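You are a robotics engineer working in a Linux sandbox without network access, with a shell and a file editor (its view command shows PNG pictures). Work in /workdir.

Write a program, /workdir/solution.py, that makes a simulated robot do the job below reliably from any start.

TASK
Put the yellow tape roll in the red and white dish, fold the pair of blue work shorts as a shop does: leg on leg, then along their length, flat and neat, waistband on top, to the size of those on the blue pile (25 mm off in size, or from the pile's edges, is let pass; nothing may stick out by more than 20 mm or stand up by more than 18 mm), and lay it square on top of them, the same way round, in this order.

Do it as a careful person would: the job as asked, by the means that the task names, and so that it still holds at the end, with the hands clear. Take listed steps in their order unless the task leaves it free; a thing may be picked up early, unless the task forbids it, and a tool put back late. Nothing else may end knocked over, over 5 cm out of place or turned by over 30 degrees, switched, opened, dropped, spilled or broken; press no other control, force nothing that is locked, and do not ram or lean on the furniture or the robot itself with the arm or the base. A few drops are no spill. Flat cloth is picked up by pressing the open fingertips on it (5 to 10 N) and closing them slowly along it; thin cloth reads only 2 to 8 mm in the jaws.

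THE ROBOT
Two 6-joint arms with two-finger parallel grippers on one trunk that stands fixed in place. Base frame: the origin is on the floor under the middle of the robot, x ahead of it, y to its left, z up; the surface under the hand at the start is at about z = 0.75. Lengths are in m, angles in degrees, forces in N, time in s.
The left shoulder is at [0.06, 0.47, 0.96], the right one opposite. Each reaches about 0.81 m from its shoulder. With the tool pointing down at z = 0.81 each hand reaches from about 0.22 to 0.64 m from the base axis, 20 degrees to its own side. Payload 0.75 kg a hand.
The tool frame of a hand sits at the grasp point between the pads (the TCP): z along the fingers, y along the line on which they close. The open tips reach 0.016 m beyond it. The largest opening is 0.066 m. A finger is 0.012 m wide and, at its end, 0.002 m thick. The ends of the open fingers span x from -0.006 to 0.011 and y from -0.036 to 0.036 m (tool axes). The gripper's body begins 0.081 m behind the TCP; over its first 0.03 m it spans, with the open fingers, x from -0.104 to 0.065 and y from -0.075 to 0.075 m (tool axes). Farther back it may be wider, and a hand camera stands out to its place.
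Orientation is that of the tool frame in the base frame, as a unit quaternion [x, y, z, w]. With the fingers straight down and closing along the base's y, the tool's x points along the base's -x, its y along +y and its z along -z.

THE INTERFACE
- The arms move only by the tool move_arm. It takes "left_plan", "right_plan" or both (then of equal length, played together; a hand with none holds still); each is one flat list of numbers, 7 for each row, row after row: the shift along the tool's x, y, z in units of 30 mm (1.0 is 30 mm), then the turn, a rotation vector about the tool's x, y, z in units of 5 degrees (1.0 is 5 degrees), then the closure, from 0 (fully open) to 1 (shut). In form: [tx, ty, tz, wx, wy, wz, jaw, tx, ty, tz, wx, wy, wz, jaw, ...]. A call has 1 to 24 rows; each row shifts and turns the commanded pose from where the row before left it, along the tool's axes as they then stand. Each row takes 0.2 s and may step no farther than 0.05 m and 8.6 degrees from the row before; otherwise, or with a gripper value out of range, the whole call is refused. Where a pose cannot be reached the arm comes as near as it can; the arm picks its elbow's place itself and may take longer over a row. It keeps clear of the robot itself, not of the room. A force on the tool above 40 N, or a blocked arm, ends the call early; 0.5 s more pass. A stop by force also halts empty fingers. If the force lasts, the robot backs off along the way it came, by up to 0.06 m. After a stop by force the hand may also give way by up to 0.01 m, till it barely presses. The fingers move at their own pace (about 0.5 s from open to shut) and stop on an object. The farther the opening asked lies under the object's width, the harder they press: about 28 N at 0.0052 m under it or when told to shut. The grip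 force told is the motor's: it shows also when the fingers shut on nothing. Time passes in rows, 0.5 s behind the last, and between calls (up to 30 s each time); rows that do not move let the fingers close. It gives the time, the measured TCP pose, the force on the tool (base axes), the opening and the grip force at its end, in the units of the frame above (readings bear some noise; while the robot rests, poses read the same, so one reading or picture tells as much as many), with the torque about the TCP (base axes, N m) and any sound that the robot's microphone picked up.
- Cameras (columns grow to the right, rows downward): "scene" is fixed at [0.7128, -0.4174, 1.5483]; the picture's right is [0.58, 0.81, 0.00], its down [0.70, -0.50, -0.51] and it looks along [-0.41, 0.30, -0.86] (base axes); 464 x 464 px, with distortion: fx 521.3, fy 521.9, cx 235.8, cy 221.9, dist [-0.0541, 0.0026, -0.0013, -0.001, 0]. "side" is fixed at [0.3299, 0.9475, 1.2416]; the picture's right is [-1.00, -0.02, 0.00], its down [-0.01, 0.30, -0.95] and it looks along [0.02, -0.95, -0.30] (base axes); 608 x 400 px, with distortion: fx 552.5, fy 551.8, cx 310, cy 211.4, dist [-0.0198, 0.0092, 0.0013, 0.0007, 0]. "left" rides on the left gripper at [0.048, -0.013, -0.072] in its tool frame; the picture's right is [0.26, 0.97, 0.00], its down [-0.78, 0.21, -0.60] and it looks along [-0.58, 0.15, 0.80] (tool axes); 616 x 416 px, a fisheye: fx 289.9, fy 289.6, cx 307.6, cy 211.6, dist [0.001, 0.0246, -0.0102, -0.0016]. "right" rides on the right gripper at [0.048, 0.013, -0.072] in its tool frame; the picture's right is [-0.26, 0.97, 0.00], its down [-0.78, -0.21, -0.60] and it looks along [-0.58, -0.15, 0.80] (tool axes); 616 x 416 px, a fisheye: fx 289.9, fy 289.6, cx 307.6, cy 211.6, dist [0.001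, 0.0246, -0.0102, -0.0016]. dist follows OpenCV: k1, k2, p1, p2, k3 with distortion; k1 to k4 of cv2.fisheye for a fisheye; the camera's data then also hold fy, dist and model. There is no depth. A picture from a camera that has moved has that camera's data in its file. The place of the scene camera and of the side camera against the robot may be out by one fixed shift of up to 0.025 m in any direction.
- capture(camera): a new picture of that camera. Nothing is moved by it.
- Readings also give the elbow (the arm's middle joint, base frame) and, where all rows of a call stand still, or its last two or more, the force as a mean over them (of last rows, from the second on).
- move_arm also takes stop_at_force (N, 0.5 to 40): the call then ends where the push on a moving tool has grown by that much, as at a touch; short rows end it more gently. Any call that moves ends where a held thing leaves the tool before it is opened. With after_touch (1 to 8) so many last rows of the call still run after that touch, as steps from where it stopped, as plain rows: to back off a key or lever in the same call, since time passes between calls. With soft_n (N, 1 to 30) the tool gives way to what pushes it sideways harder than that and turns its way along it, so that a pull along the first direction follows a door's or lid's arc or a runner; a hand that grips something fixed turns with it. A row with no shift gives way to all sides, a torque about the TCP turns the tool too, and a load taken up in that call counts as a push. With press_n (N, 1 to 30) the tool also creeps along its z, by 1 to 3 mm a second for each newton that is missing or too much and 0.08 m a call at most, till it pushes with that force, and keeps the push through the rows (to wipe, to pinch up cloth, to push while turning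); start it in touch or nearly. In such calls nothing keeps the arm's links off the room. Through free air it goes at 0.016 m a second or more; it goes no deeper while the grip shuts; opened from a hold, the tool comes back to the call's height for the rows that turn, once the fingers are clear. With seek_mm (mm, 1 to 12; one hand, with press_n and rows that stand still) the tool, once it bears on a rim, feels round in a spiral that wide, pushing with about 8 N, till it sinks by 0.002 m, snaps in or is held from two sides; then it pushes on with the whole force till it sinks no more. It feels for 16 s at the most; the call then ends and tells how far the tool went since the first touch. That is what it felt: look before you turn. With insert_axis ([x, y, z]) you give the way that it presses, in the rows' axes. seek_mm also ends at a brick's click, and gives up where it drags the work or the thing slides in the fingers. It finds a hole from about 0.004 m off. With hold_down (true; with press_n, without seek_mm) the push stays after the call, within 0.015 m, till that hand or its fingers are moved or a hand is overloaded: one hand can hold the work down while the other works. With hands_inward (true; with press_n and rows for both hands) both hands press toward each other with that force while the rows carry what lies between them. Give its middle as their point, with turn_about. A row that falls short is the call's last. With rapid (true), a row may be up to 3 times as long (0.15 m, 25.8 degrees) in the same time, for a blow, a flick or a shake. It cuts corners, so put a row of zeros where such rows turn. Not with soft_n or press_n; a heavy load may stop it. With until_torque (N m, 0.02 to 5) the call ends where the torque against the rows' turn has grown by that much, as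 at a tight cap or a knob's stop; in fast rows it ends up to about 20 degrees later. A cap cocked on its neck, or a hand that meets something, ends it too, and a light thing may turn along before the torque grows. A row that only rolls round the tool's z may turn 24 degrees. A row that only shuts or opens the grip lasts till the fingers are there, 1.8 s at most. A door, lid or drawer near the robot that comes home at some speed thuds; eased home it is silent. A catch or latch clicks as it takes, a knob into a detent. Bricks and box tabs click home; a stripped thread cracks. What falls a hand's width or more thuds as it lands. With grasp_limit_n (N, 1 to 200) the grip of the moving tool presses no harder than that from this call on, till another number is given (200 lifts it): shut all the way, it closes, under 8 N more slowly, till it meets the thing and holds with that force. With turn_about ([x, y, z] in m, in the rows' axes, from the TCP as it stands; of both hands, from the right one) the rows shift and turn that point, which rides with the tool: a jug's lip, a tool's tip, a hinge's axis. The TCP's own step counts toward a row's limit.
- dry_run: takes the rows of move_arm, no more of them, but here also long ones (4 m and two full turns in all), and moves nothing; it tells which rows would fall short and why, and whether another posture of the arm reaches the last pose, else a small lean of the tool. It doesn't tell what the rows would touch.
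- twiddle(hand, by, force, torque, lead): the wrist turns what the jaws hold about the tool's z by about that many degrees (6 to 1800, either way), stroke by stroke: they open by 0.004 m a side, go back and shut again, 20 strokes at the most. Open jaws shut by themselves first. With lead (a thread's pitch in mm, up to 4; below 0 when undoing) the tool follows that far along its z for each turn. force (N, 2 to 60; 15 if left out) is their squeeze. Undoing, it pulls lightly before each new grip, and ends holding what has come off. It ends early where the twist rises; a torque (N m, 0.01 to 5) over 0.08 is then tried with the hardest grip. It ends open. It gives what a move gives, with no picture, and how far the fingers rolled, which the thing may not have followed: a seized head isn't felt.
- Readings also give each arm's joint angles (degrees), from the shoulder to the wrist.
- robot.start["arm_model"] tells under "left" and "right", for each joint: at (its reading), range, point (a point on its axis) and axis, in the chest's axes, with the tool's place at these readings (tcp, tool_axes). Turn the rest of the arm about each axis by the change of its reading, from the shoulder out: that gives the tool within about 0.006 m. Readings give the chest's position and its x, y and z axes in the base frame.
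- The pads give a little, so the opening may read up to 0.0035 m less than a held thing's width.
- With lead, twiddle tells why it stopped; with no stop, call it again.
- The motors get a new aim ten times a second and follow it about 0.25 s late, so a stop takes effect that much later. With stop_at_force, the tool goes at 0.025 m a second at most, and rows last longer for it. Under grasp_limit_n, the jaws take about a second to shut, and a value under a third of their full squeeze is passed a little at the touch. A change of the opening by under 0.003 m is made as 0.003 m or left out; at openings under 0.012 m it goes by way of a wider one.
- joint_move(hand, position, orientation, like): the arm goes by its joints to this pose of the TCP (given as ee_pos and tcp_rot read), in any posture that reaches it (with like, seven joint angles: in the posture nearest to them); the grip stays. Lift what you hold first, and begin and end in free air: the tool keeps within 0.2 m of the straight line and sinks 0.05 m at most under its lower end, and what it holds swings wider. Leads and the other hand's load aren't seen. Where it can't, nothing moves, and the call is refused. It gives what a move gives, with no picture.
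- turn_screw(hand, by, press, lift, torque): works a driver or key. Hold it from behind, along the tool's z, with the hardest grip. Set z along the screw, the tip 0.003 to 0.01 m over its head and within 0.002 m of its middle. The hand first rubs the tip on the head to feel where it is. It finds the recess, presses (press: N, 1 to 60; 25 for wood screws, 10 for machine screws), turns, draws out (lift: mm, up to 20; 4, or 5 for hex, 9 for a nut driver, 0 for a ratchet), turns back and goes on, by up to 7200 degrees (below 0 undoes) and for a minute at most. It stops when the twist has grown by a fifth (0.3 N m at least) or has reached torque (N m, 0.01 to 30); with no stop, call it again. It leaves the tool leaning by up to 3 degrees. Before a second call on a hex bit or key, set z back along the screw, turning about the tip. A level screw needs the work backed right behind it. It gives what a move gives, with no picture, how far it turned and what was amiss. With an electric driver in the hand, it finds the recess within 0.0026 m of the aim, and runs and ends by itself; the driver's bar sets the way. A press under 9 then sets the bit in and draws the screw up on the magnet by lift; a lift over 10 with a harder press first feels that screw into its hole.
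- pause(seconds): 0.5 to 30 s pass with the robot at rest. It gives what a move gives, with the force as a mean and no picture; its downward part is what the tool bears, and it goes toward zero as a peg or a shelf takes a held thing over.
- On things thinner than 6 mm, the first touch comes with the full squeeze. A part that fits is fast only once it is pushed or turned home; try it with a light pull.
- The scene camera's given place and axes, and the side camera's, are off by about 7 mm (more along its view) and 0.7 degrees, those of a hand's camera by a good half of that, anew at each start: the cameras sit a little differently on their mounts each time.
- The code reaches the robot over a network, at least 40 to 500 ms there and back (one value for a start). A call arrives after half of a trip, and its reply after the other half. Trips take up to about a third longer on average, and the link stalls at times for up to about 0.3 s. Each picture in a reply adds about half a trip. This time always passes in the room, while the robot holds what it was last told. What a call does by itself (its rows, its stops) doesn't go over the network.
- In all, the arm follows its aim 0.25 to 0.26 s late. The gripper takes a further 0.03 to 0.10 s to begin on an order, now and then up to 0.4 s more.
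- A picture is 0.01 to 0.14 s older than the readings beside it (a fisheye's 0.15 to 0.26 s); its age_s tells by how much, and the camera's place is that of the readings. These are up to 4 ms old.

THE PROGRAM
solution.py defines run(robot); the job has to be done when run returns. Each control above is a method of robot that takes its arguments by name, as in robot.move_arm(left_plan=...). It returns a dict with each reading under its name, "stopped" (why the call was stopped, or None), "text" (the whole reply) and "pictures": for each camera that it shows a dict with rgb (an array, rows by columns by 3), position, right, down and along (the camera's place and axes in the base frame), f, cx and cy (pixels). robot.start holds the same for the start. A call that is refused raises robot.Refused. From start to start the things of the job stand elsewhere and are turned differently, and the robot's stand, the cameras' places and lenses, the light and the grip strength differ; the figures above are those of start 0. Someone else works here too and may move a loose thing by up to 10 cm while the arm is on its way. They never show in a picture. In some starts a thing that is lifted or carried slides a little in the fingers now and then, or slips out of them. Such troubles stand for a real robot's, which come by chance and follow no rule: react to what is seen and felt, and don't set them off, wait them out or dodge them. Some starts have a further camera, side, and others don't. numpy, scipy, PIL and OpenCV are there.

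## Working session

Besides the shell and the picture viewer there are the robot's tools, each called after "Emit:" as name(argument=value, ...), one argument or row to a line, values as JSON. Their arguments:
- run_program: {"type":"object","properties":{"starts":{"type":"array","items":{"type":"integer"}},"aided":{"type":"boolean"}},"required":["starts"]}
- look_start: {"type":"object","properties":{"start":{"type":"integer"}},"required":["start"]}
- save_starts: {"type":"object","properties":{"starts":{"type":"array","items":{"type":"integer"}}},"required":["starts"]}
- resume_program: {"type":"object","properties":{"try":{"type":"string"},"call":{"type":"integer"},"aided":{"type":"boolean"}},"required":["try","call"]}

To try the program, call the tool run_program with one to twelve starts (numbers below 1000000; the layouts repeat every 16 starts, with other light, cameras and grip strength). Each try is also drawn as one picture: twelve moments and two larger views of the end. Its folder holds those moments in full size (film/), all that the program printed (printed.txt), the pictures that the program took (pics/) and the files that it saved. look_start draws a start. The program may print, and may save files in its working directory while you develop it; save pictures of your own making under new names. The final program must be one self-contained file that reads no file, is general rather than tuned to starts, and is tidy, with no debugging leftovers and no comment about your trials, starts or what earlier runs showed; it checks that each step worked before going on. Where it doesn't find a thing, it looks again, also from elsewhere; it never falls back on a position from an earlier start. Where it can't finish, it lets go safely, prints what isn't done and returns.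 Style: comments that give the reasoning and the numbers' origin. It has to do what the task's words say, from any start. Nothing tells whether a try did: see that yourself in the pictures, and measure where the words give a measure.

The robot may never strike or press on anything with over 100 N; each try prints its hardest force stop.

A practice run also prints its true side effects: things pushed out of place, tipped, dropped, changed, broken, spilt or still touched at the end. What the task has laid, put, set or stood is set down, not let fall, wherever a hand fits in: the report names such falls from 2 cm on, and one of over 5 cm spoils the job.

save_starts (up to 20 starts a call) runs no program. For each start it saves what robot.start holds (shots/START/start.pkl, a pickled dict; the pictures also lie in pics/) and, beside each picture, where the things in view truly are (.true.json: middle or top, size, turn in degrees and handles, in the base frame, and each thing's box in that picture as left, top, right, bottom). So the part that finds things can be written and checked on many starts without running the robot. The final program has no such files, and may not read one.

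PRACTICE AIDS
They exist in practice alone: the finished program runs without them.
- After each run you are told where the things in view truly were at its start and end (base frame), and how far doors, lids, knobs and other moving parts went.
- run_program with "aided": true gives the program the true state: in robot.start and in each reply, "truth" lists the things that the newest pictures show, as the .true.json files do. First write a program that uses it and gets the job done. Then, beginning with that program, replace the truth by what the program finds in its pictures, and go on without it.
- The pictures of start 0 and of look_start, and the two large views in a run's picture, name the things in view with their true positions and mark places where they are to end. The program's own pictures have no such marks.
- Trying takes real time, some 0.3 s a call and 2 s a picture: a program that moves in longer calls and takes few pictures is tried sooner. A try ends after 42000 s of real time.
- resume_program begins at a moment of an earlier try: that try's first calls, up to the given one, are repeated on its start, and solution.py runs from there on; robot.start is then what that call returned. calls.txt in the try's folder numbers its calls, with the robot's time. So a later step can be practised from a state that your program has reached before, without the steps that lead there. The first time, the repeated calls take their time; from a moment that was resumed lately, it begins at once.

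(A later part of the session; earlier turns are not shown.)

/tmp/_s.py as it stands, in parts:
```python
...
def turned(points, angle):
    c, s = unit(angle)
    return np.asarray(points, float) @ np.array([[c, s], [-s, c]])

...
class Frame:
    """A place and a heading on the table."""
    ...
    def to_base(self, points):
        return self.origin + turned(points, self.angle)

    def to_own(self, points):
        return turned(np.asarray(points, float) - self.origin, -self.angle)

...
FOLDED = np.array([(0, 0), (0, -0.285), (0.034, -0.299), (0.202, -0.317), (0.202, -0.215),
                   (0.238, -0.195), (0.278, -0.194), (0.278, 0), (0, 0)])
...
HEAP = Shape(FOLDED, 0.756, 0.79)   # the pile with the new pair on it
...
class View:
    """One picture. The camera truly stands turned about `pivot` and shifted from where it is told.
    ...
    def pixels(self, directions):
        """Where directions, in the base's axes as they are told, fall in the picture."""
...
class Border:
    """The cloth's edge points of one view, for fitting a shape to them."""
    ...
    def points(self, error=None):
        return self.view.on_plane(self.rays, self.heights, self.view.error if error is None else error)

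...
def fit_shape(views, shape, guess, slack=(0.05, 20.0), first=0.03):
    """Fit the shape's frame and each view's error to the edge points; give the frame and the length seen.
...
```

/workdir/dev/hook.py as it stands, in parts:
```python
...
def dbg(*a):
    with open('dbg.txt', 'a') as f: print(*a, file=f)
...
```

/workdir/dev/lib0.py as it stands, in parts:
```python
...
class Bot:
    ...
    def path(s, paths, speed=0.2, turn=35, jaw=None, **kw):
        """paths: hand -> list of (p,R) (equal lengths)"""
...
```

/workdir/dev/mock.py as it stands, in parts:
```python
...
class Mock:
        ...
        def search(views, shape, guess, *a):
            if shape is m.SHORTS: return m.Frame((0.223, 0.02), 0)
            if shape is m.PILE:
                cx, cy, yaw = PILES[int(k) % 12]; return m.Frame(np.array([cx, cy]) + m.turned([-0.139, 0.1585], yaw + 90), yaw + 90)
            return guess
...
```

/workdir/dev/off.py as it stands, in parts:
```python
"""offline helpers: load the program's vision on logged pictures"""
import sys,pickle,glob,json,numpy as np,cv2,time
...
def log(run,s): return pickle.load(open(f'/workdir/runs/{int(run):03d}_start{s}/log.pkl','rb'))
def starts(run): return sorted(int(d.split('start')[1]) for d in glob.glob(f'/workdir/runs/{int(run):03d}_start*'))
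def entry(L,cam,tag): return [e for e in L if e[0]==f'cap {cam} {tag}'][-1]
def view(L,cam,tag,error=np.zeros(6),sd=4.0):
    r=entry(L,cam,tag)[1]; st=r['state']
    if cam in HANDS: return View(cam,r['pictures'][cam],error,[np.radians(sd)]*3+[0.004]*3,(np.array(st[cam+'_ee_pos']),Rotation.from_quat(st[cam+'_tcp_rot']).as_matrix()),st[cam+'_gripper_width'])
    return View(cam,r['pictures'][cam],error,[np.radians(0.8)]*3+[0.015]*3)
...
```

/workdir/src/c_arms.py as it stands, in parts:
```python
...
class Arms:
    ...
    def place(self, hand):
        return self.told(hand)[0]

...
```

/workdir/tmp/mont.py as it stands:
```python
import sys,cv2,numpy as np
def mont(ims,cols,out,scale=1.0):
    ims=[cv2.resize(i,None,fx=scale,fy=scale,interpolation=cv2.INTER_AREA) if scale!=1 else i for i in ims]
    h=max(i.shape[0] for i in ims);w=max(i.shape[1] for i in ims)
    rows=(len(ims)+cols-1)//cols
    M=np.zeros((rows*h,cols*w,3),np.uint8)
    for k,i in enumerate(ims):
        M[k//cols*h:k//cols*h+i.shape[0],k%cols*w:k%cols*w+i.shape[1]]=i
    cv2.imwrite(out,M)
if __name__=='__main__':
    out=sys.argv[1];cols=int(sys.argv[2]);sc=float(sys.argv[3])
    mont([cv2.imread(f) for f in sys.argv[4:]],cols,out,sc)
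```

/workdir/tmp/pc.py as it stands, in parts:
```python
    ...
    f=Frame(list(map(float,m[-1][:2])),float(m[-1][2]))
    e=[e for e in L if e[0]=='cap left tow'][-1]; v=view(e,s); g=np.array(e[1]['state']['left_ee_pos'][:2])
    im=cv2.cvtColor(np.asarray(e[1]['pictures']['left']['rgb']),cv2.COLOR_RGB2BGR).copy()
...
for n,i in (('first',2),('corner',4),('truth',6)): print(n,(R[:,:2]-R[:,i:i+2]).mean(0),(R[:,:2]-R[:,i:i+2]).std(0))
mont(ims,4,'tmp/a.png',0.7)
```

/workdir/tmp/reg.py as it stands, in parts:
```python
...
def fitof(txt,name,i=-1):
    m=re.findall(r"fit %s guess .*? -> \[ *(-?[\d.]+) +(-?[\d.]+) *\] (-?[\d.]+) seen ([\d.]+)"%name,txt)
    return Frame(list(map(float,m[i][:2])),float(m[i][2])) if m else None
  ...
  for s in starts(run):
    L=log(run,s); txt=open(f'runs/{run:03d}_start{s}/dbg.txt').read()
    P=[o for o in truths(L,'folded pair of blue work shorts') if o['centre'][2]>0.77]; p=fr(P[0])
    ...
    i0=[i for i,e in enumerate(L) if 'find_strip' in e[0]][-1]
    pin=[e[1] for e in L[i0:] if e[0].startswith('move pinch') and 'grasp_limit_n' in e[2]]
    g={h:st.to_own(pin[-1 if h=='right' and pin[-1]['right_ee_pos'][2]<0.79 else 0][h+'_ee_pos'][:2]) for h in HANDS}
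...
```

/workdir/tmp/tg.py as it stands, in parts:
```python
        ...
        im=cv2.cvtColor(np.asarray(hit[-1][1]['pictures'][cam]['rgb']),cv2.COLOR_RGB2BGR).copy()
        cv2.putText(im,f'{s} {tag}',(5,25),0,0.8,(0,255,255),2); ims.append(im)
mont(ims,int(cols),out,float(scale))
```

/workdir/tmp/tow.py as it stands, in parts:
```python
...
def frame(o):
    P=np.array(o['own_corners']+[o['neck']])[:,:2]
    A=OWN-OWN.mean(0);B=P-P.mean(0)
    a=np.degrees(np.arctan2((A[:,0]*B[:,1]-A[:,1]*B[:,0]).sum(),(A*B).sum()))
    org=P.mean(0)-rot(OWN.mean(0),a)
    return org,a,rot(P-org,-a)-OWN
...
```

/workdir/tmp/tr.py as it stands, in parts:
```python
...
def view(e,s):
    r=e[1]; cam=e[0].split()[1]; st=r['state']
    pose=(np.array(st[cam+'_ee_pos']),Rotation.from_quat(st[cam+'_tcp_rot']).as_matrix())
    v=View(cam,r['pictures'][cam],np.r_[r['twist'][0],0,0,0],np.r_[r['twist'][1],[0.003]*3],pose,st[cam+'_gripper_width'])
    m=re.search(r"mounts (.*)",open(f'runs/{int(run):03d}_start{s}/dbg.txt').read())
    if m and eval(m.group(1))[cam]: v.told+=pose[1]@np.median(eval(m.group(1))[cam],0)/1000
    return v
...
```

```bash
cd /workdir; sed -i "s/if e\[0\].startswith('move pinch') and 'grasp_limit_n' in e\[2\]\]/if e[0].startswith('move pinch') and 'grasp_limit_n' in e[2]]\n    if not pin: pin=[[e[1] for e in L[i0:] if e[0].startswith('move pinch') and 'press_n' in e[2]][-1]]/" tmp/reg.py; python tmp/reg.py 17 18 19 | sed 's/, /,/g'
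```

```text
17 20 n 1 w [23,23] gL [202,-36] gR [203,-252] true-fit neck [-2,5] hemR [7,-4] | own grip [21,-35] a -4.0 cen [123,-155] | ts 
17 21 n 1 w [7,11] gL [198,-41] gR [208,-249] true-fit neck [2,5] hemR [8,-4] | own grip [21,-37] a -3.9 cen [125,-142] | ts 
17 22 n 1 w [23,24] gL [204,-36] gR [199,-248] true-fit neck [-9,6] hemR [1,7] | own grip [27,-46] a -3.4 cen [114,-148] | ts 
17 23 n 1 w [7,8] gL [203,-38] gR [202,-249] true-fit neck [-7,8] hemR [-1,4] | own grip [21,-52] a -6.9 cen [111,-145] | ts 
17 24 n 1 w [24,25] gL [202,-37] gR [205,-251] true-fit neck [1,-2] hemR [6,3] | own grip [18,-51] a -5.1 cen [143,-146] | ts 
17 25 n 1 w [8,7] gL [205,-39] gR [205,-249] true-fit neck [-3,2] hemR [4,-4] | own grip [29,-49] a -6.4 cen [115,-147] | ts 
17 26 n 1 w [21,25] gL [204,-36] gR [201,-250] true-fit neck [-7,1] hemR [-7,5] | own grip [16,-47] a -4.1 cen [129,-141] | ts 
17 27 n 1 w [7,11] gL [205,-36] gR [202,-248] true-fit neck [-3,2] hemR [4,4] | own grip [21,-41] a -1.4 cen [126,-144] | ts 
17 28 n 1 w [24,21] gL [204,-38] gR [199,-250] true-fit neck [-3,8] hemR [5,2] | own grip [23,-44] a -4.0 cen [124,-152] | ts 
17 29 n 1 w [7,7] gL [202,-37] gR [202,-248] true-fit neck [-1,7] hemR [2,11] | own grip [21,-55] a -5.1 cen [120,-143] | ts 
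17 30 n 1 w [11,23] gL [202,-35] gR [198,-249] true-fit neck [-2,12] hemR [-9,34] | own grip [19,-38] a 0.7 cen [129,-136] | ts 
17 31 n 1 w [8,7] gL [200,-43] gR [206,-250] true-fit neck [4,1] hemR [14,0] | own grip [19,-39] a -3.4 cen [131,-149] | ts 
18 32 n 1 w [11,7] gL [201,-37] gR [204,-248] true-fit neck [-4,10] hemR [5,2] | own grip [18,-45] a -8.3 cen [112,-151] | ts ('-50.2',[15,-56])
18 33 n 1 w [8,9] gL [204,-47] gR [207,-249] true-fit neck [1,-3] hemR [1,10] | own grip [19,-47] a -6.4 cen [114,-148] | ts ('-49.5',[18,-53])
18 34 n 1 w [10,9] gL [201,-43] gR [209,-248] true-fit neck [-4,-3] hemR [1,-2] | own grip [20,-48] a -6.3 cen [117,-152] | ts ('-48.2',[23,-53])
18 35 n 1 w [8,8] gL [204,-37] gR [203,-249] true-fit neck [6,3] hemR [19,-5] | own grip [35,-39] a -7.0 cen [111,-155] | ts ('-41.2',[35,-27])
18 36 n 1 w [11,8] gL [204,-36] gR [205,-249] true-fit neck [4,4] hemR [10,-2] | own grip [24,-38] a -7.7 cen [108,-158] | ts ('-41.5',[35,-30])
18 37 n 1 w [12,11] gL [203,-36] gR [203,-248] true-fit neck [-1,12] hemR [10,0] | own grip [15,-38] a -7.7 cen [109,-160] | ts ('-55.9',[19,-57])
18 38 n 1 w [7,7] gL [203,-38] gR [202,-250] true-fit neck [-6,3] hemR [-2,11] | own grip [28,-43] a -6.3 cen [94,-156] | ts ('-50.6',[23,-50])
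18 39 n 1 w [6,8] gL [203,-39] gR [205,-248] true-fit neck [-10,9] hemR [0,7] | own grip [25,-46] a -5.9 cen [96,-151] | ts ('-50.3',[24,-49])
18 40 n 1 w [7,8] gL [203,-37] gR [204,-250] true-fit neck [4,-3] hemR [4,9] | own grip [24,-38] a -7.6 cen [115,-153] | ts ('-49.7',[26,-48])
18 41 n 1 w [8,9] gL [204,-37] gR [202,-249] true-fit neck [-1,3] hemR [4,0] | own grip [21,-56] a -9.4 cen [106,-151] | ts ('-45.3',[18,-27])
18 42 n 1 w [7,8] gL [207,-39] gR [203,-250] true-fit neck [-11,2] hemR [-4,2] | own grip [22,-43] a -4.2 cen [109,-151] | ts ('-52.1',[17,-58])
18 43 n 1 w [7,8] gL [204,-37] gR [204,-248] true-fit neck [-4,0] hemR [3,2] | own grip [21,-37] a -6.5 cen [106,-163] | ts ('-48.3',[28,-45])
19 44 n 1 w [7,8] gL [203,-38] gR [197,-250] true-fit neck [-4,5] hemR [6,2] | own grip [25,-38] a -1.8 cen [114,-137] | ts ('-41.7',[24,-27])
19 45 n 1 w [6,8] gL [203,-39] gR [202,-248] true-fit neck [-6,1] hemR [-2,12] | own grip [27,-42] a 0.9 cen [111,-133] | ts ('-50.5',[17,-52])
19 46 n 1 w [11,6] gL [202,-36] gR [203,-248] true-fit neck [0,10] hemR [-4,32] | own grip [17,-54] a -0.3 cen [123,-119] | ts ('-47.8',[21,-72])
19 47 n 1 w [7,8] gL [202,-38] gR [203,-250] true-fit neck [4,-4] hemR [9,7] | own grip [27,-33] a -1.0 cen [112,-142] | ts ('-47.7',[26,-32])
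19 48 n 1 w [8,9] gL [204,-43] gR [207,-247] true-fit neck [-3,1] hemR [2,1] | own grip [32,-36] a 8.2 cen [104,-121] | ts ('-45.4',[34,-54])
19 49 n 1 w [10,8] gL [203,-40] gR [201,-248] true-fit neck [7,-4] hemR [-15,33] | own grip [19,-41] a -3.4 cen [116,-135] | ts ('-59.1',[4,-70])
19 50 n 1 w [6,8] gL [204,-37] gR [204,-250] true-fit neck [-5,-2] hemR [9,-4] | own grip [31,-38] a 6.5 cen [101,-124] | ts ('-43.5',[32,-33])
19 51 n 2 w [7,4] gL [202,-37] gR [199,-252] true-fit neck [5,-2] hemR [19,-4] | own grip [30,-38] a -1.3 cen [114,-139] | ts ('-56.2',[23,-43])
19 52 n 1 w [7,8] gL [201,-37] gR [205,-250] true-fit neck [-2,5] hemR [13,-6] | own grip [34,-28] a 5.1 cen [119,-137] | ts ('-52.4',[34,-51])
19 53 n 2 w [8,7] gL [203,-39] gR [201,-248] true-fit neck [0,10] hemR [16,-1] | own grip [22,-43] a 1.2 cen [117,-128] | ts ('-47.2',[27,-35])
19 54 n 1 w [7,8] gL [204,-39] gR [200,-248] true-fit neck [-1,7] hemR [10,14] | own grip [24,-54] a -0.6 cen [113,-121] | ts ('-62.3',[-1,-95])
19 57 n 1 w [9,7] gL [205,-36] gR [202,-247] true-fit neck [-3,4] hemR [5,-2] | own grip [11,-26] a -2.5 cen [132,-156] | ts ('-64.3',[1,-60])
```

```bash
cd /workdir; cat > tmp/dist.py <<'P'
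import sys,re; sys.path.insert(0,'dev')
from off import *
mm=lambda a:int(round(a*1000))
for run in map(int,sys.argv[1:]):
  for s in starts(run):
    L=log(run,s); out=[]; seen=set()
    for e in L:
        if not e[0].startswith('cap'): continue
        t=e[0].split()[2].split(':')[0]
        o=[o for o in e[1].get('truth',[]) if o['name'].startswith('pair')]
        if o and t in('check_fold','follow_pile','placed') and t not in seen:
            seen.add(t); o=o[0]; p=np.array(e[1]['state']['left_ee_pos'])
            if t=='placed': p=np.array([e for e in L if e[0].startswith('move draw_onto_pile') and e[1]['left_gripper_width']>0.02][0][1]['left_ee_pos'])
            d=lambda q:mm(np.linalg.norm(np.array(q[:2])-p[:2]))
            out.append('%s cen %d neck %d wR %d wL %d hR %d hL %d'%(t[:6],d(o['centre']),d(o['neck']),d(o['own_corners'][2]),d(o['own_corners'][3]),d(o['own_corners'][1]),d(o['own_corners'][0])))
    print(s,' | '.join(out))
P
python tmp/dist.py 19; ls runs/019_start57/film runs/019_start57/pics | tr '\n' ' '
```

```text
44 check_ cen 125 neck 249 wR 290 wL 293 hR 300 hL 288 | follow cen 135 neck 252 wR 292 wL 294 hR 313 hL 301 | placed cen 141 neck 257 wR 298 wL 299 hR 324 hL 317
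45 check_ cen 131 neck 252 wR 295 wL 294 hR 302 hL 294 | follow cen 132 neck 253 wR 293 wL 290 hR 303 hL 307 | placed cen 135 neck 255 wR 297 wL 292 hR 306 hL 313
46 check_ cen 121 neck 248 wR 278 wL 284 hR 301 hL 269 | follow cen 134 neck 251 wR 284 wL 289 hR 317 hL 316 | placed cen 139 neck 254 wR 289 wL 294 hR 324 hL 323
47 check_ cen 128 neck 246 wR 290 wL 292 hR 289 hL 266 | follow cen 139 neck 249 wR 298 wL 295 hR 310 hL 311 | placed cen 144 neck 252 wR 303 wL 301 hR 318 hL 321
48 check_ cen 125 neck 237 wR 282 wL 281 hR 305 hL 249 | follow cen 135 neck 241 wR 279 wL 281 hR 312 hL 309 | placed cen 137 neck 242 wR 290 wL 284 hR 321 hL 322
49 check_ cen 130 neck 259 wR 300 wL 304 hR 289 hL 252 | follow cen 132 neck 259 wR 298 wL 302 hR 296 hL 289 | placed cen 138 neck 265 wR 306 wL 306 hR 303 hL 303
50 check_ cen 130 neck 250 wR 298 wL 289 hR 303 hL 265 | follow cen 131 neck 248 wR 289 wL 281 hR 307 hL 295 | placed cen 135 neck 253 wR 301 wL 287 hR 314 hL 306
51 check_ cen 122 neck 242 wR 290 wL 287 hR 277 hL 244 | follow cen 136 neck 250 wR 293 wL 294 hR 308 hL 301 | placed cen 141 neck 252 wR 305 wL 298 hR 319 hL 311
52 check_ cen 129 neck 235 wR 286 wL 282 hR 313 hL 258 | follow cen 140 neck 239 wR 294 wL 289 hR 322 hL 298 | placed cen 143 neck 241 wR 300 wL 292 hR 329 hL 318
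53 check_ cen 126 neck 245 wR 288 wL 285 hR 288 hL 254 | follow cen 139 neck 254 wR 297 wL 293 hR 315 hL 302 | placed cen 144 neck 258 wR 303 wL 298 hR 323 hL 320
54 check_ cen 122 neck 253 wR 293 wL 286 hR 289 hL 246 | follow cen 125 neck 255 wR 293 wL 282 hR 299 hL 296 | placed cen 129 neck 258 wR 298 wL 286 hR 304 hL 304
57 check_ cen 144 neck 268 wR 315 wL 304 hR 321 hL 254 | follow cen 158 neck 262 wR 320 wL 300 hR 336 hL 285 | placed cen 161 neck 268 wR 329 wL 299 hR 341 hL 309
runs/019_start57/film: 00_0s.png 01_16s.png 02_26s.png 03_46s.png 04_71s.png 05_76s.png 06_96s.png 07_108s.png 08_129s.png 09_146s.png 10_162s.png 11_190s.png  runs/019_start57/pics: 000_left.json 000_left.png 000_right.json 000_right.png 000_scene.json 000_scene.png 000_side.json 000_side.png 002_left.json 002_left.png 003_right.json 003_right.png 004_scene.json 004_scene.png 006_right.json 006_right.png 007_right.json 007_right.png 009_right.json 009_right.png 011_right.json 011_right.png 020_right.json 020_right.png 026_right.json 026_right.png 027_right.json 027_right.png 029_left.json 029_left.png 030_right.json 030_right.png 031_scene.json 031_scene.png 041_left.json 041_left.png 053_right.json 053_right.png 064_scene.json 064_scene.png 070_left.json 070_left.png 098_left.json 098_left.png 100_left.json 100_left.png 101_right.json 101_right.png 102_scene.json 102_scene.png 119_right.json 119_right.png 120_scene.json 120_scene.png 123_left.json 123_left.png 129_right.json 129_right.png 135_right.json 135_right.png 140_right.json 140_right.png 146_right.json 146_right.png 152_right.json 152_right.png 157_right.json 157_right.png 163_right.json 163_right.png 165_left.json 165_left.png 
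```

```bash
cd /workdir; python - <<'P'
import sys; sys.path.insert(0,'dev'); sys.path.insert(0,'tmp')
from off import *
from mont import mont
ims=[]
for s in (57,44,54,52):
    L=log(19,s)
    for cam,tag in (('left','follow_pile'),('right','check_fold'),('right','placed')):
        e=[e for e in L if e[0].startswith(f'cap {cam} {tag}')][-1]
        im=cv2.cvtColor(np.asarray(e[1]['pictures'][cam]['rgb']),cv2.COLOR_RGB2BGR).copy()
        if cam=='right': im=cv2.resize(im[10:218,150:458],None,fx=2,fy=2,interpolation=cv2.INTER_CUBIC)
        cv2.putText(im,f'{s} {tag}',(5,20),0,0.6,(0,255,255),2); ims.append(im)
mont(ims,3,'tmp/a.png',0.85)
P
```

```text
(no output)
```

View /workdir/tmp/a.png

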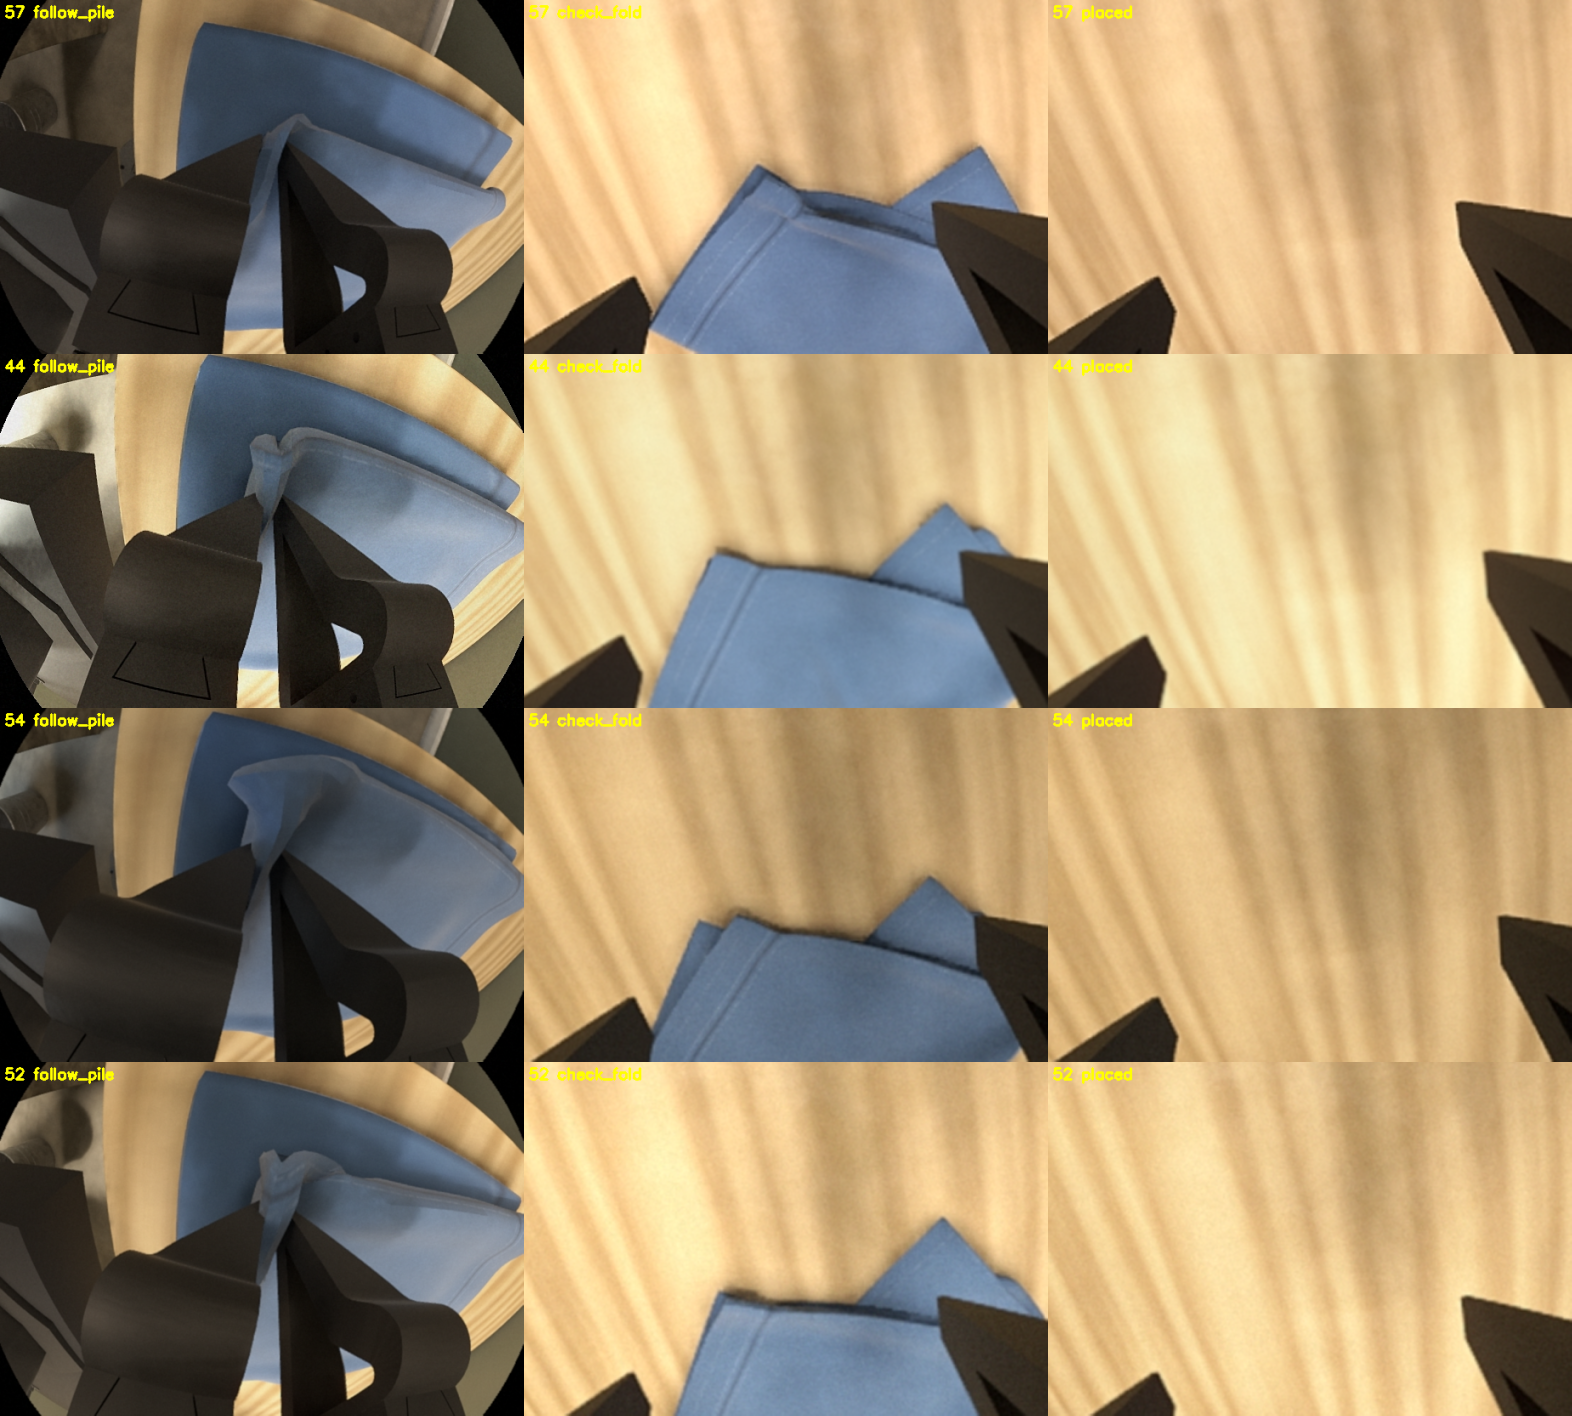

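```bash
cd /workdir; cat > tmp/seam.py <<'P'
import sys,re; sys.path.insert(0,'dev'); sys.path.insert(0,'tmp')
from off import *
from mont import mont
def fitof(txt,name,i=-1):
    m=re.findall(r"fit %s guess .*? -> \[ *(-?[\d.]+) +(-?[\d.]+) *\] (-?[\d.]+) seen ([\d.]+)"%name,txt)
    return Frame(list(map(float,m[i][:2])),float(m[i][2])) if m else None
fr=lambda o:Frame(np.array(o['centre'][:2])+turned([-0.139,0.1585],o['yaw']+90),o['yaw']+90)
def hv(run,s,e):
    r=e[1]; st=r['state']; cam=e[0].split()[1]
    pose=(np.array(st[cam+'_ee_pos']),Rotation.from_quat(st[cam+'_tcp_rot']).as_matrix())
    v=View(cam,r['pictures'][cam],np.r_[r['twist'][0],0,0,0],np.r_[r['twist'][1],[0.003]*3],pose,st[cam+'_gripper_width'])
    m=re.search(r"mounts (.*)",open(f'runs/{int(run):03d}_start{s}/dbg.txt').read())
    if m and eval(m.group(1))[cam]: v.told+=pose[1]@np.median(eval(m.group(1))[cam],0)/1000
    return v
def grid(view,frame,us,vs,z):
    U,V=np.meshgrid(us,vs); P=frame.to_base(np.stack([U,V],-1)); c,t=view.place(view.error)
    Z=np.broadcast_to(z,U.shape)
    return view.pixels((np.concatenate([P,Z[...,None]],-1)-c)@t).astype(np.float32)
if __name__=='__main__':
    run=int(sys.argv[1]); ims=[]
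    for s in starts(run):
        L=log(run,s); txt=open(f'runs/{run:03d}_start{s}/dbg.txt').read()
        es=[e for e in L if re.match('cap left '+sys.argv[2],e[0])]
        if not es: continue
        e=es[-1]; v=hv(run,s,e); p=fitof(txt,'PILE')
        us=np.arange(-0.06,0.34,0.001); vs=np.arange(0.05,-0.13,-0.001)
        px=grid(v,p,us,vs,0.788)
        im=cv2.remap(cv2.cvtColor(np.asarray(e[1]['pictures']['left']['rgb']),cv2.COLOR_RGB2BGR),px[...,0],px[...,1],cv2.INTER_CUBIC)
        im=np.clip(im*(170/np.percentile(im[...,0],90)),0,255).astype(np.uint8)
        Q=lambda q:(int((q[0]+0.06)*1000),int((0.05-q[1])*1000))
        o=[o for o in e[1]['truth'] if o['name'].startswith('pair')][0]
        cv2.circle(im,Q(p.to_own(o['neck'][:2])),3,(0,0,255),-1); cv2.circle(im,Q(p.to_own(v.pivot[:2])),3,(0,255,0),-1)
        t=fr([o for o in e[1]['truth'] if o['name'].startswith('folded') and o['centre'][2]>0.77][0])
        for q in ((0,0),(0.139,0),(0.278,0)): cv2.circle(im,Q(p.to_own(t.to_base(q))),2,(0,255,255),-1)
        cv2.putText(im,str(s),(5,20),0,0.6,(0,255,255),2); ims.append(im)
    mont(ims,3,'tmp/a.png',1.3)
P
python tmp/seam.py 19 follow_pile; grep -h "cap left" runs/018_start32/dbg.txt | cut -c1-40
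```

```text
  2 cap left survey:688 corners [[0.223,
 25 cap left survey:688 corners [[0.223,
 35 cap left find_corner:831 corners [[0
 59 cap left released corners [[0.347, -
 81 cap left find_pile:706 corners [[0.3
 83 cap left find_strip:966 corners [[0.
148 cap left side corners [[0.334, 0.37,
151 cap left check_pile:1110 corners [[0
```

View /workdir/tmp/a.png

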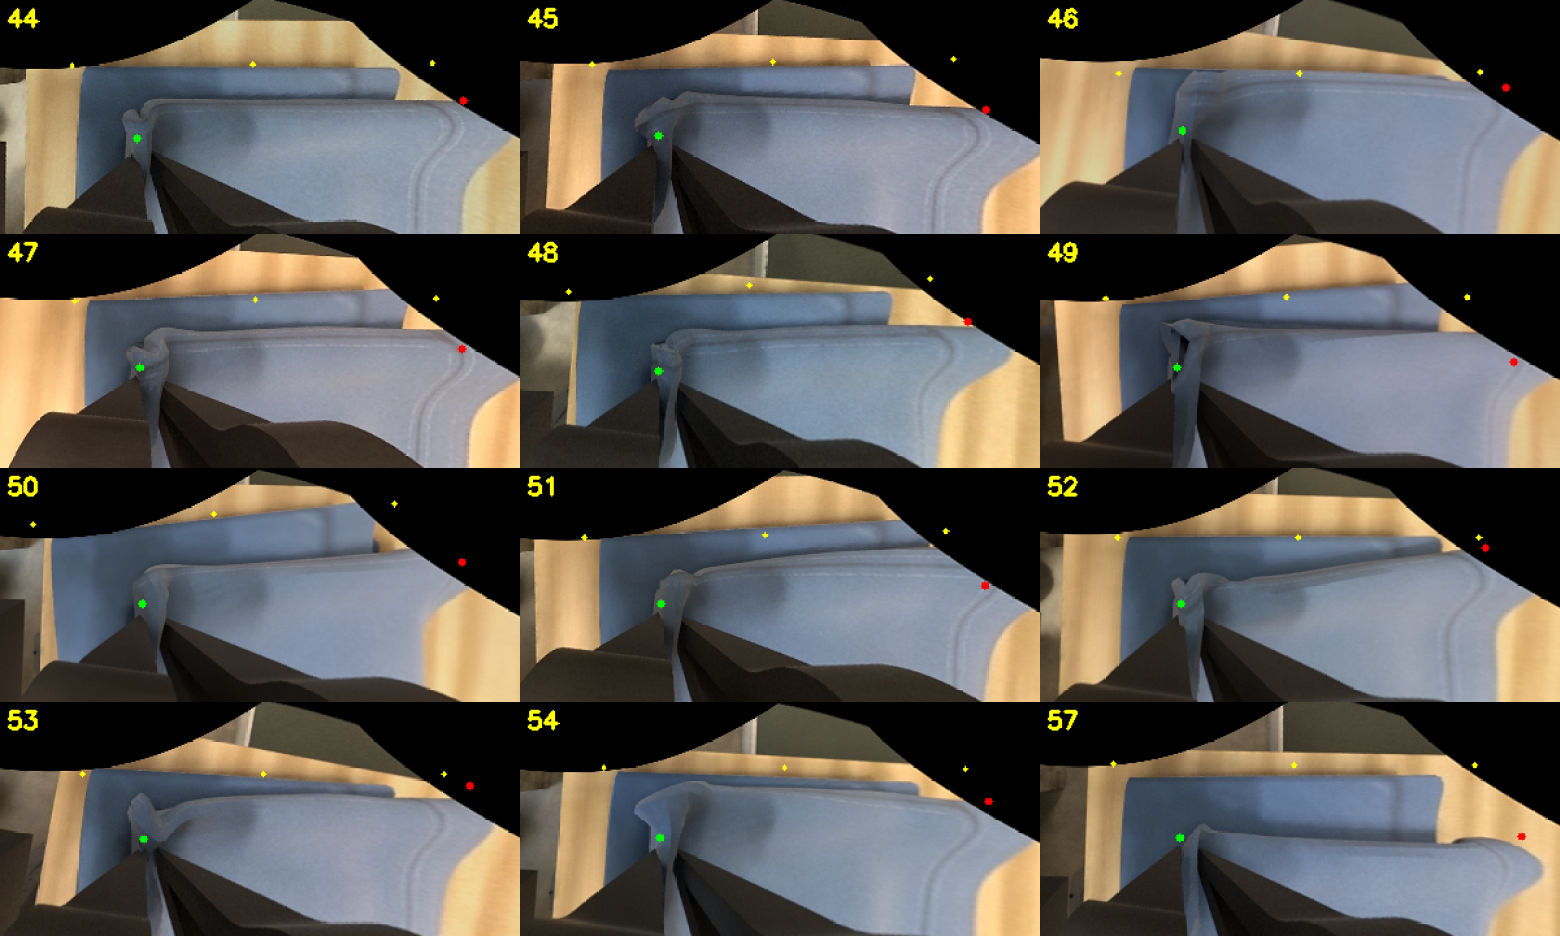

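```bash
cd /workdir; cat > tmp/chk.py <<'P'
import sys; sys.argv=['',*sys.argv[1:]]
exec(open('tmp/seam.py').read().split("if __name__")[0])
run=int(sys.argv[1]); ims=[]
for s in starts(run):
    L=log(run,s); txt=open(f'runs/{run:03d}_start{s}/dbg.txt').read()
    e=[e for e in L if re.match('cap left check_pile',e[0])][-1]; v=hv(run,s,e)
    m=re.search(r"fit HEAP guess \[ *(-?[\d.]+) +(-?[\d.]+) *\] (-?[\d.]+)",txt); p=Frame([float(m.group(1)),float(m.group(2))],float(m.group(3)))
    f,seen=fit_shape([v],HEAP,p,slack=(0.01,2))
    pts=p.to_own(Border(v,HEAP).points()); pts=pts[np.linalg.norm(pts-FOLDED.mean(0),axis=1)<0.4]
    out=np.array([-cv2.pointPolygonTest(FOLDED.astype(np.float32),tuple(q),True) for q in pts])
    box=np.maximum(pts-(0.278,0),(0,-0.317)-pts).max(1)
    print(s,len(pts),'seen %.2f'%seen,'poly',np.percentile(out,[90,97,100])*1000,'box',np.percentile(box,[90,97,100])*1000,'worst',np.round(pts[out.argsort()[-int(len(pts)*.03)]]*1000))
P
python tmp/chk.py 19;  for s in 53; do awk '/fit STRIP/{f=1} f' runs/019_start$s/dbg.txt | grep -v "cap \|approach\|touch" | head -14 | sed -E 's/t=[0-9.]+\([0-9]+\) //' | cut -c1-150; done
```

```text
44 192 seen 0.89 poly [ 8.4 10.7 13.1] box [ 8.1 10.7 13.1] worst [ -11. -125.]
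45 200 seen 0.90 poly [7.4 8.6 9.4] box [7.1 8.6 9.4] worst [ -9. -47.]
46 180 seen 0.89 poly [13.8 14.3 17.3] box [13.8 14.3 17.3] worst [238.  16.]
47 193 seen 0.86 poly [10.6 12.4 14.7] box [10.6 12.4 14.7] worst [ -13. -129.]
48 186 seen 0.81 poly [15.  19.2 23.6] box [15.  19.2 23.6] worst [202.  19.]
49 204 seen 0.69 poly [12.7 19.  21.6] box [10.8 16.8 21.4] worst [ 245. -214.]
50 201 seen 0.86 poly [14.3 18.3 20.1] box [14.3 18.3 20.1] worst [256.  19.]
51 207 seen 0.74 poly [13.4 19.6 24.5] box [13.4 19.6 24.5] worst [ 298. -107.]
52 205 seen 0.88 poly [ 8.5 13.7 16.3] box [ 6.5 13.7 16.3] worst [251.  14.]
53 184 seen 0.81 poly [15.6 18.5 20.5] box [14.6 17.3 20.5] worst [  96. -324.]
54 192 seen 0.83 poly [23.3 26.8 30.4] box [23.3 26.8 30.4] worst [ -28. -152.]
57 186 seen 0.57 poly [20.6 25.7 28.6] box [ 9.2 12.5 14. ] worst [ 245. -221.]
    fit STRIP guess [ 0.112 -0.076] 49.4 -> [ 0.115 -0.079] 50.6 seen 1.38 left w=[-3.   3.6  5.4] dp=[-1.  5.  4.] right w=[-3.6 -1.8 -2.6] dp=[ 1. -
 91 pinch:672 shut L n=3 p=[0.274 0.053 0.772] d=[ 3 -4 -1] F=[-1  3 10] w=0.0082 g=22 press_n=8 
 91 pinch:672 shut R n=3 p=[ 0.435 -0.08   0.776] d=[3 7 0] F=[-7 -5 11] w=0.0066 g=22 press_n=8 
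 92 pinch:673 shut L n=1 p=[0.274 0.053 0.772] d=[ 3 -4  0] F=[-1  3 10] w=0.0082 g=22 grasp_limit_n=24 
 92 pinch:673 shut R n=1 p=[ 0.435 -0.08   0.776] d=[3 7 0] F=[-6 -5 11] w=0.0066 g=22 grasp_limit_n=24 
 93 lift:676 move L n=3 p=[0.276 0.053 0.803] d=[3 0 0] F=[-1  2 -7] w=0.0078 g=25  
 93 lift:676 move R n=3 p=[ 0.437 -0.074  0.802] d=[ 3  5 -4] F=[ 4  4 -5] w=0.0051 g=19  
 94 pinch_fold:1019 move R n=1 p=[ 0.434 -0.08   0.786] d=[2 6 4] F=[5 6 1] w=0.0051 g=19  
 95 pinch_fold:1020 grip R n=1 p=[ 0.435 -0.082  0.783] d=[1 1 0] F=[6 6 1] w=0.0659 g=0  
100 pinch:672 shut R n=3 p=[ 0.434 -0.081  0.776] d=[2 6 0] F=[-5 -2 11] w=0.0070 g=23 press_n=10 
101 pinch:673 shut R n=1 p=[ 0.434 -0.081  0.776] d=[2 6 0] F=[-5 -4 12] w=0.0070 g=23 grasp_limit_n=24 
102 lift:676 move R n=3 p=[ 0.434 -0.078  0.805] d=[ 0  3 -1] F=[ 0  0 -7] w=0.0062 g=30  
103 fold_along_length:1038 move L n=4 p=[0.299 0.08  0.922] d=[ 0 -2  2] F=[ 1  1 -7] w=0.0078 g=25  
103 fold_along_length:1038 move R n=4 p=[ 0.462 -0.048  0.934] d=[ 0  4 14] F=[-12  -8  -5] w=0.0062 g=30  
```

```bash
cd /workdir; for r in 17 18 19; do python tmp/layers.py $r; done > tmp/l.txt; python - <<'P'
import re,numpy as np
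np.set_printoptions(precision=1,suppress=True,linewidth=200)
R=[]
for l in open('tmp/l.txt'):
    m=re.search(r"fit err hem (\[.*?\]) waist (\[.*?\]).*find_ H(\[.*?\]) W(\[.*?\]) .*place H(\[.*?\]) W(\[.*?\])",l)
    if m: R.append(sum((eval(g) for g in m.groups()),[]))
R=np.array(R); print(len(R)); print('fit hem(2) waist(2) | strip H(3) W(2) | placed H(3) W(2)')
for a in (R[:12],R[12:24],R[24:],R): print('med',np.median(a,0),'\n sd',a.std(0))
print(np.corrcoef(R[:,1],R[:,5])[0,1],np.polyfit(R[:,1],R[:,5],1),np.corrcoef(R[:,1],R[:,10])[0,1]); print(np.sort(R[:,10])); print(np.sort(R[:,12]))
P
head -5 runs/019_start51/calls.txt; grep -n "" runs/019_start51/calls.txt | sed -n 95,100p | cut -c1-120; ls dev
```

```text
36
fit hem(2) waist(2) | strip H(3) W(2) | placed H(3) W(2)
med [ -1.   -0.5   0.5  -4.5  14.    8.5  19.5  -6.   10.  -35.5   2.   -5.5  -9.5   6.5] 
 sd [ 6.   4.   5.8  3.  10.1  8.5  2.4  7.7  9.9 21.5 13.4  8.1 34.7 22.5]
med [ -0.5   1.5   0.5  -1.   11.5   8.5  22.5  -8.5   5.  -41.5   1.5 -19.  -10.5   4.5] 
 sd [ 4.1  4.   4.   4.3  4.9  6.7  4.5  3.6  7.1  9.9  8.6 10.8  4.5 12.1]
med [ -2.    1.   -0.5  -3.   12.    1.5  20.   -7.   -3.  -32.5 -12.   -6.  -13.5  -9.5] 
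 sd [ 3.8  5.4  3.4  4.1 12.3 12.5  3.  10.9  9.7 11.3 14.9  8.  12.6 16.8]
med [ -1.5   0.5   0.   -3.   12.    8.   20.   -7.    3.5 -35.5  -1.   -7.5 -11.   -3. ] 
 sd [ 4.8  4.6  4.6  3.9  9.7  9.9  3.5  8.1 10.1 15.4 14.   9.5 21.7 18.2]
0.7117675613215789 [1.5 4.5] 0.4495249232431289
[-37 -28 -27 -23 -23 -18 -16 -15 -14  -9  -7  -7  -5  -3  -2  -1  -1  -1  -1  -1   1   1   2   4   4   5   6  10  12  12  13  14  15  17  17  21]
[-131  -41  -28  -26  -21  -20  -20  -19  -18  -18  -18  -17  -15  -14  -13  -12  -12  -11  -11  -11  -10  -10  -10   -9   -7   -7   -6   -6   -6   -5   -5   -4   -4   -1    7   13]
1 3.1 s move_arm
2 3.4 s capture
3 3.7 s capture
4 4.3 s capture
5 5.8 s move_arm
95:95 129.3 s move_arm
96:96 130.2 s move_arm
97:97 131.6 s move_arm
98:98 132.6 s move_arm
99:99 133.9 s move_arm
100:100 135.4 s move_arm
build.sh
cam.py
e1.py
e2.py
e3.py
e4.py
e5.py
e6.py
e7.py
e8.py
f1.py
f2.py
f3.py
f4.py
g1.py
g2.py
g3.py
g4.py
g5.py
hook.py
lib0.py
mock.py
off.py
vis.py
```

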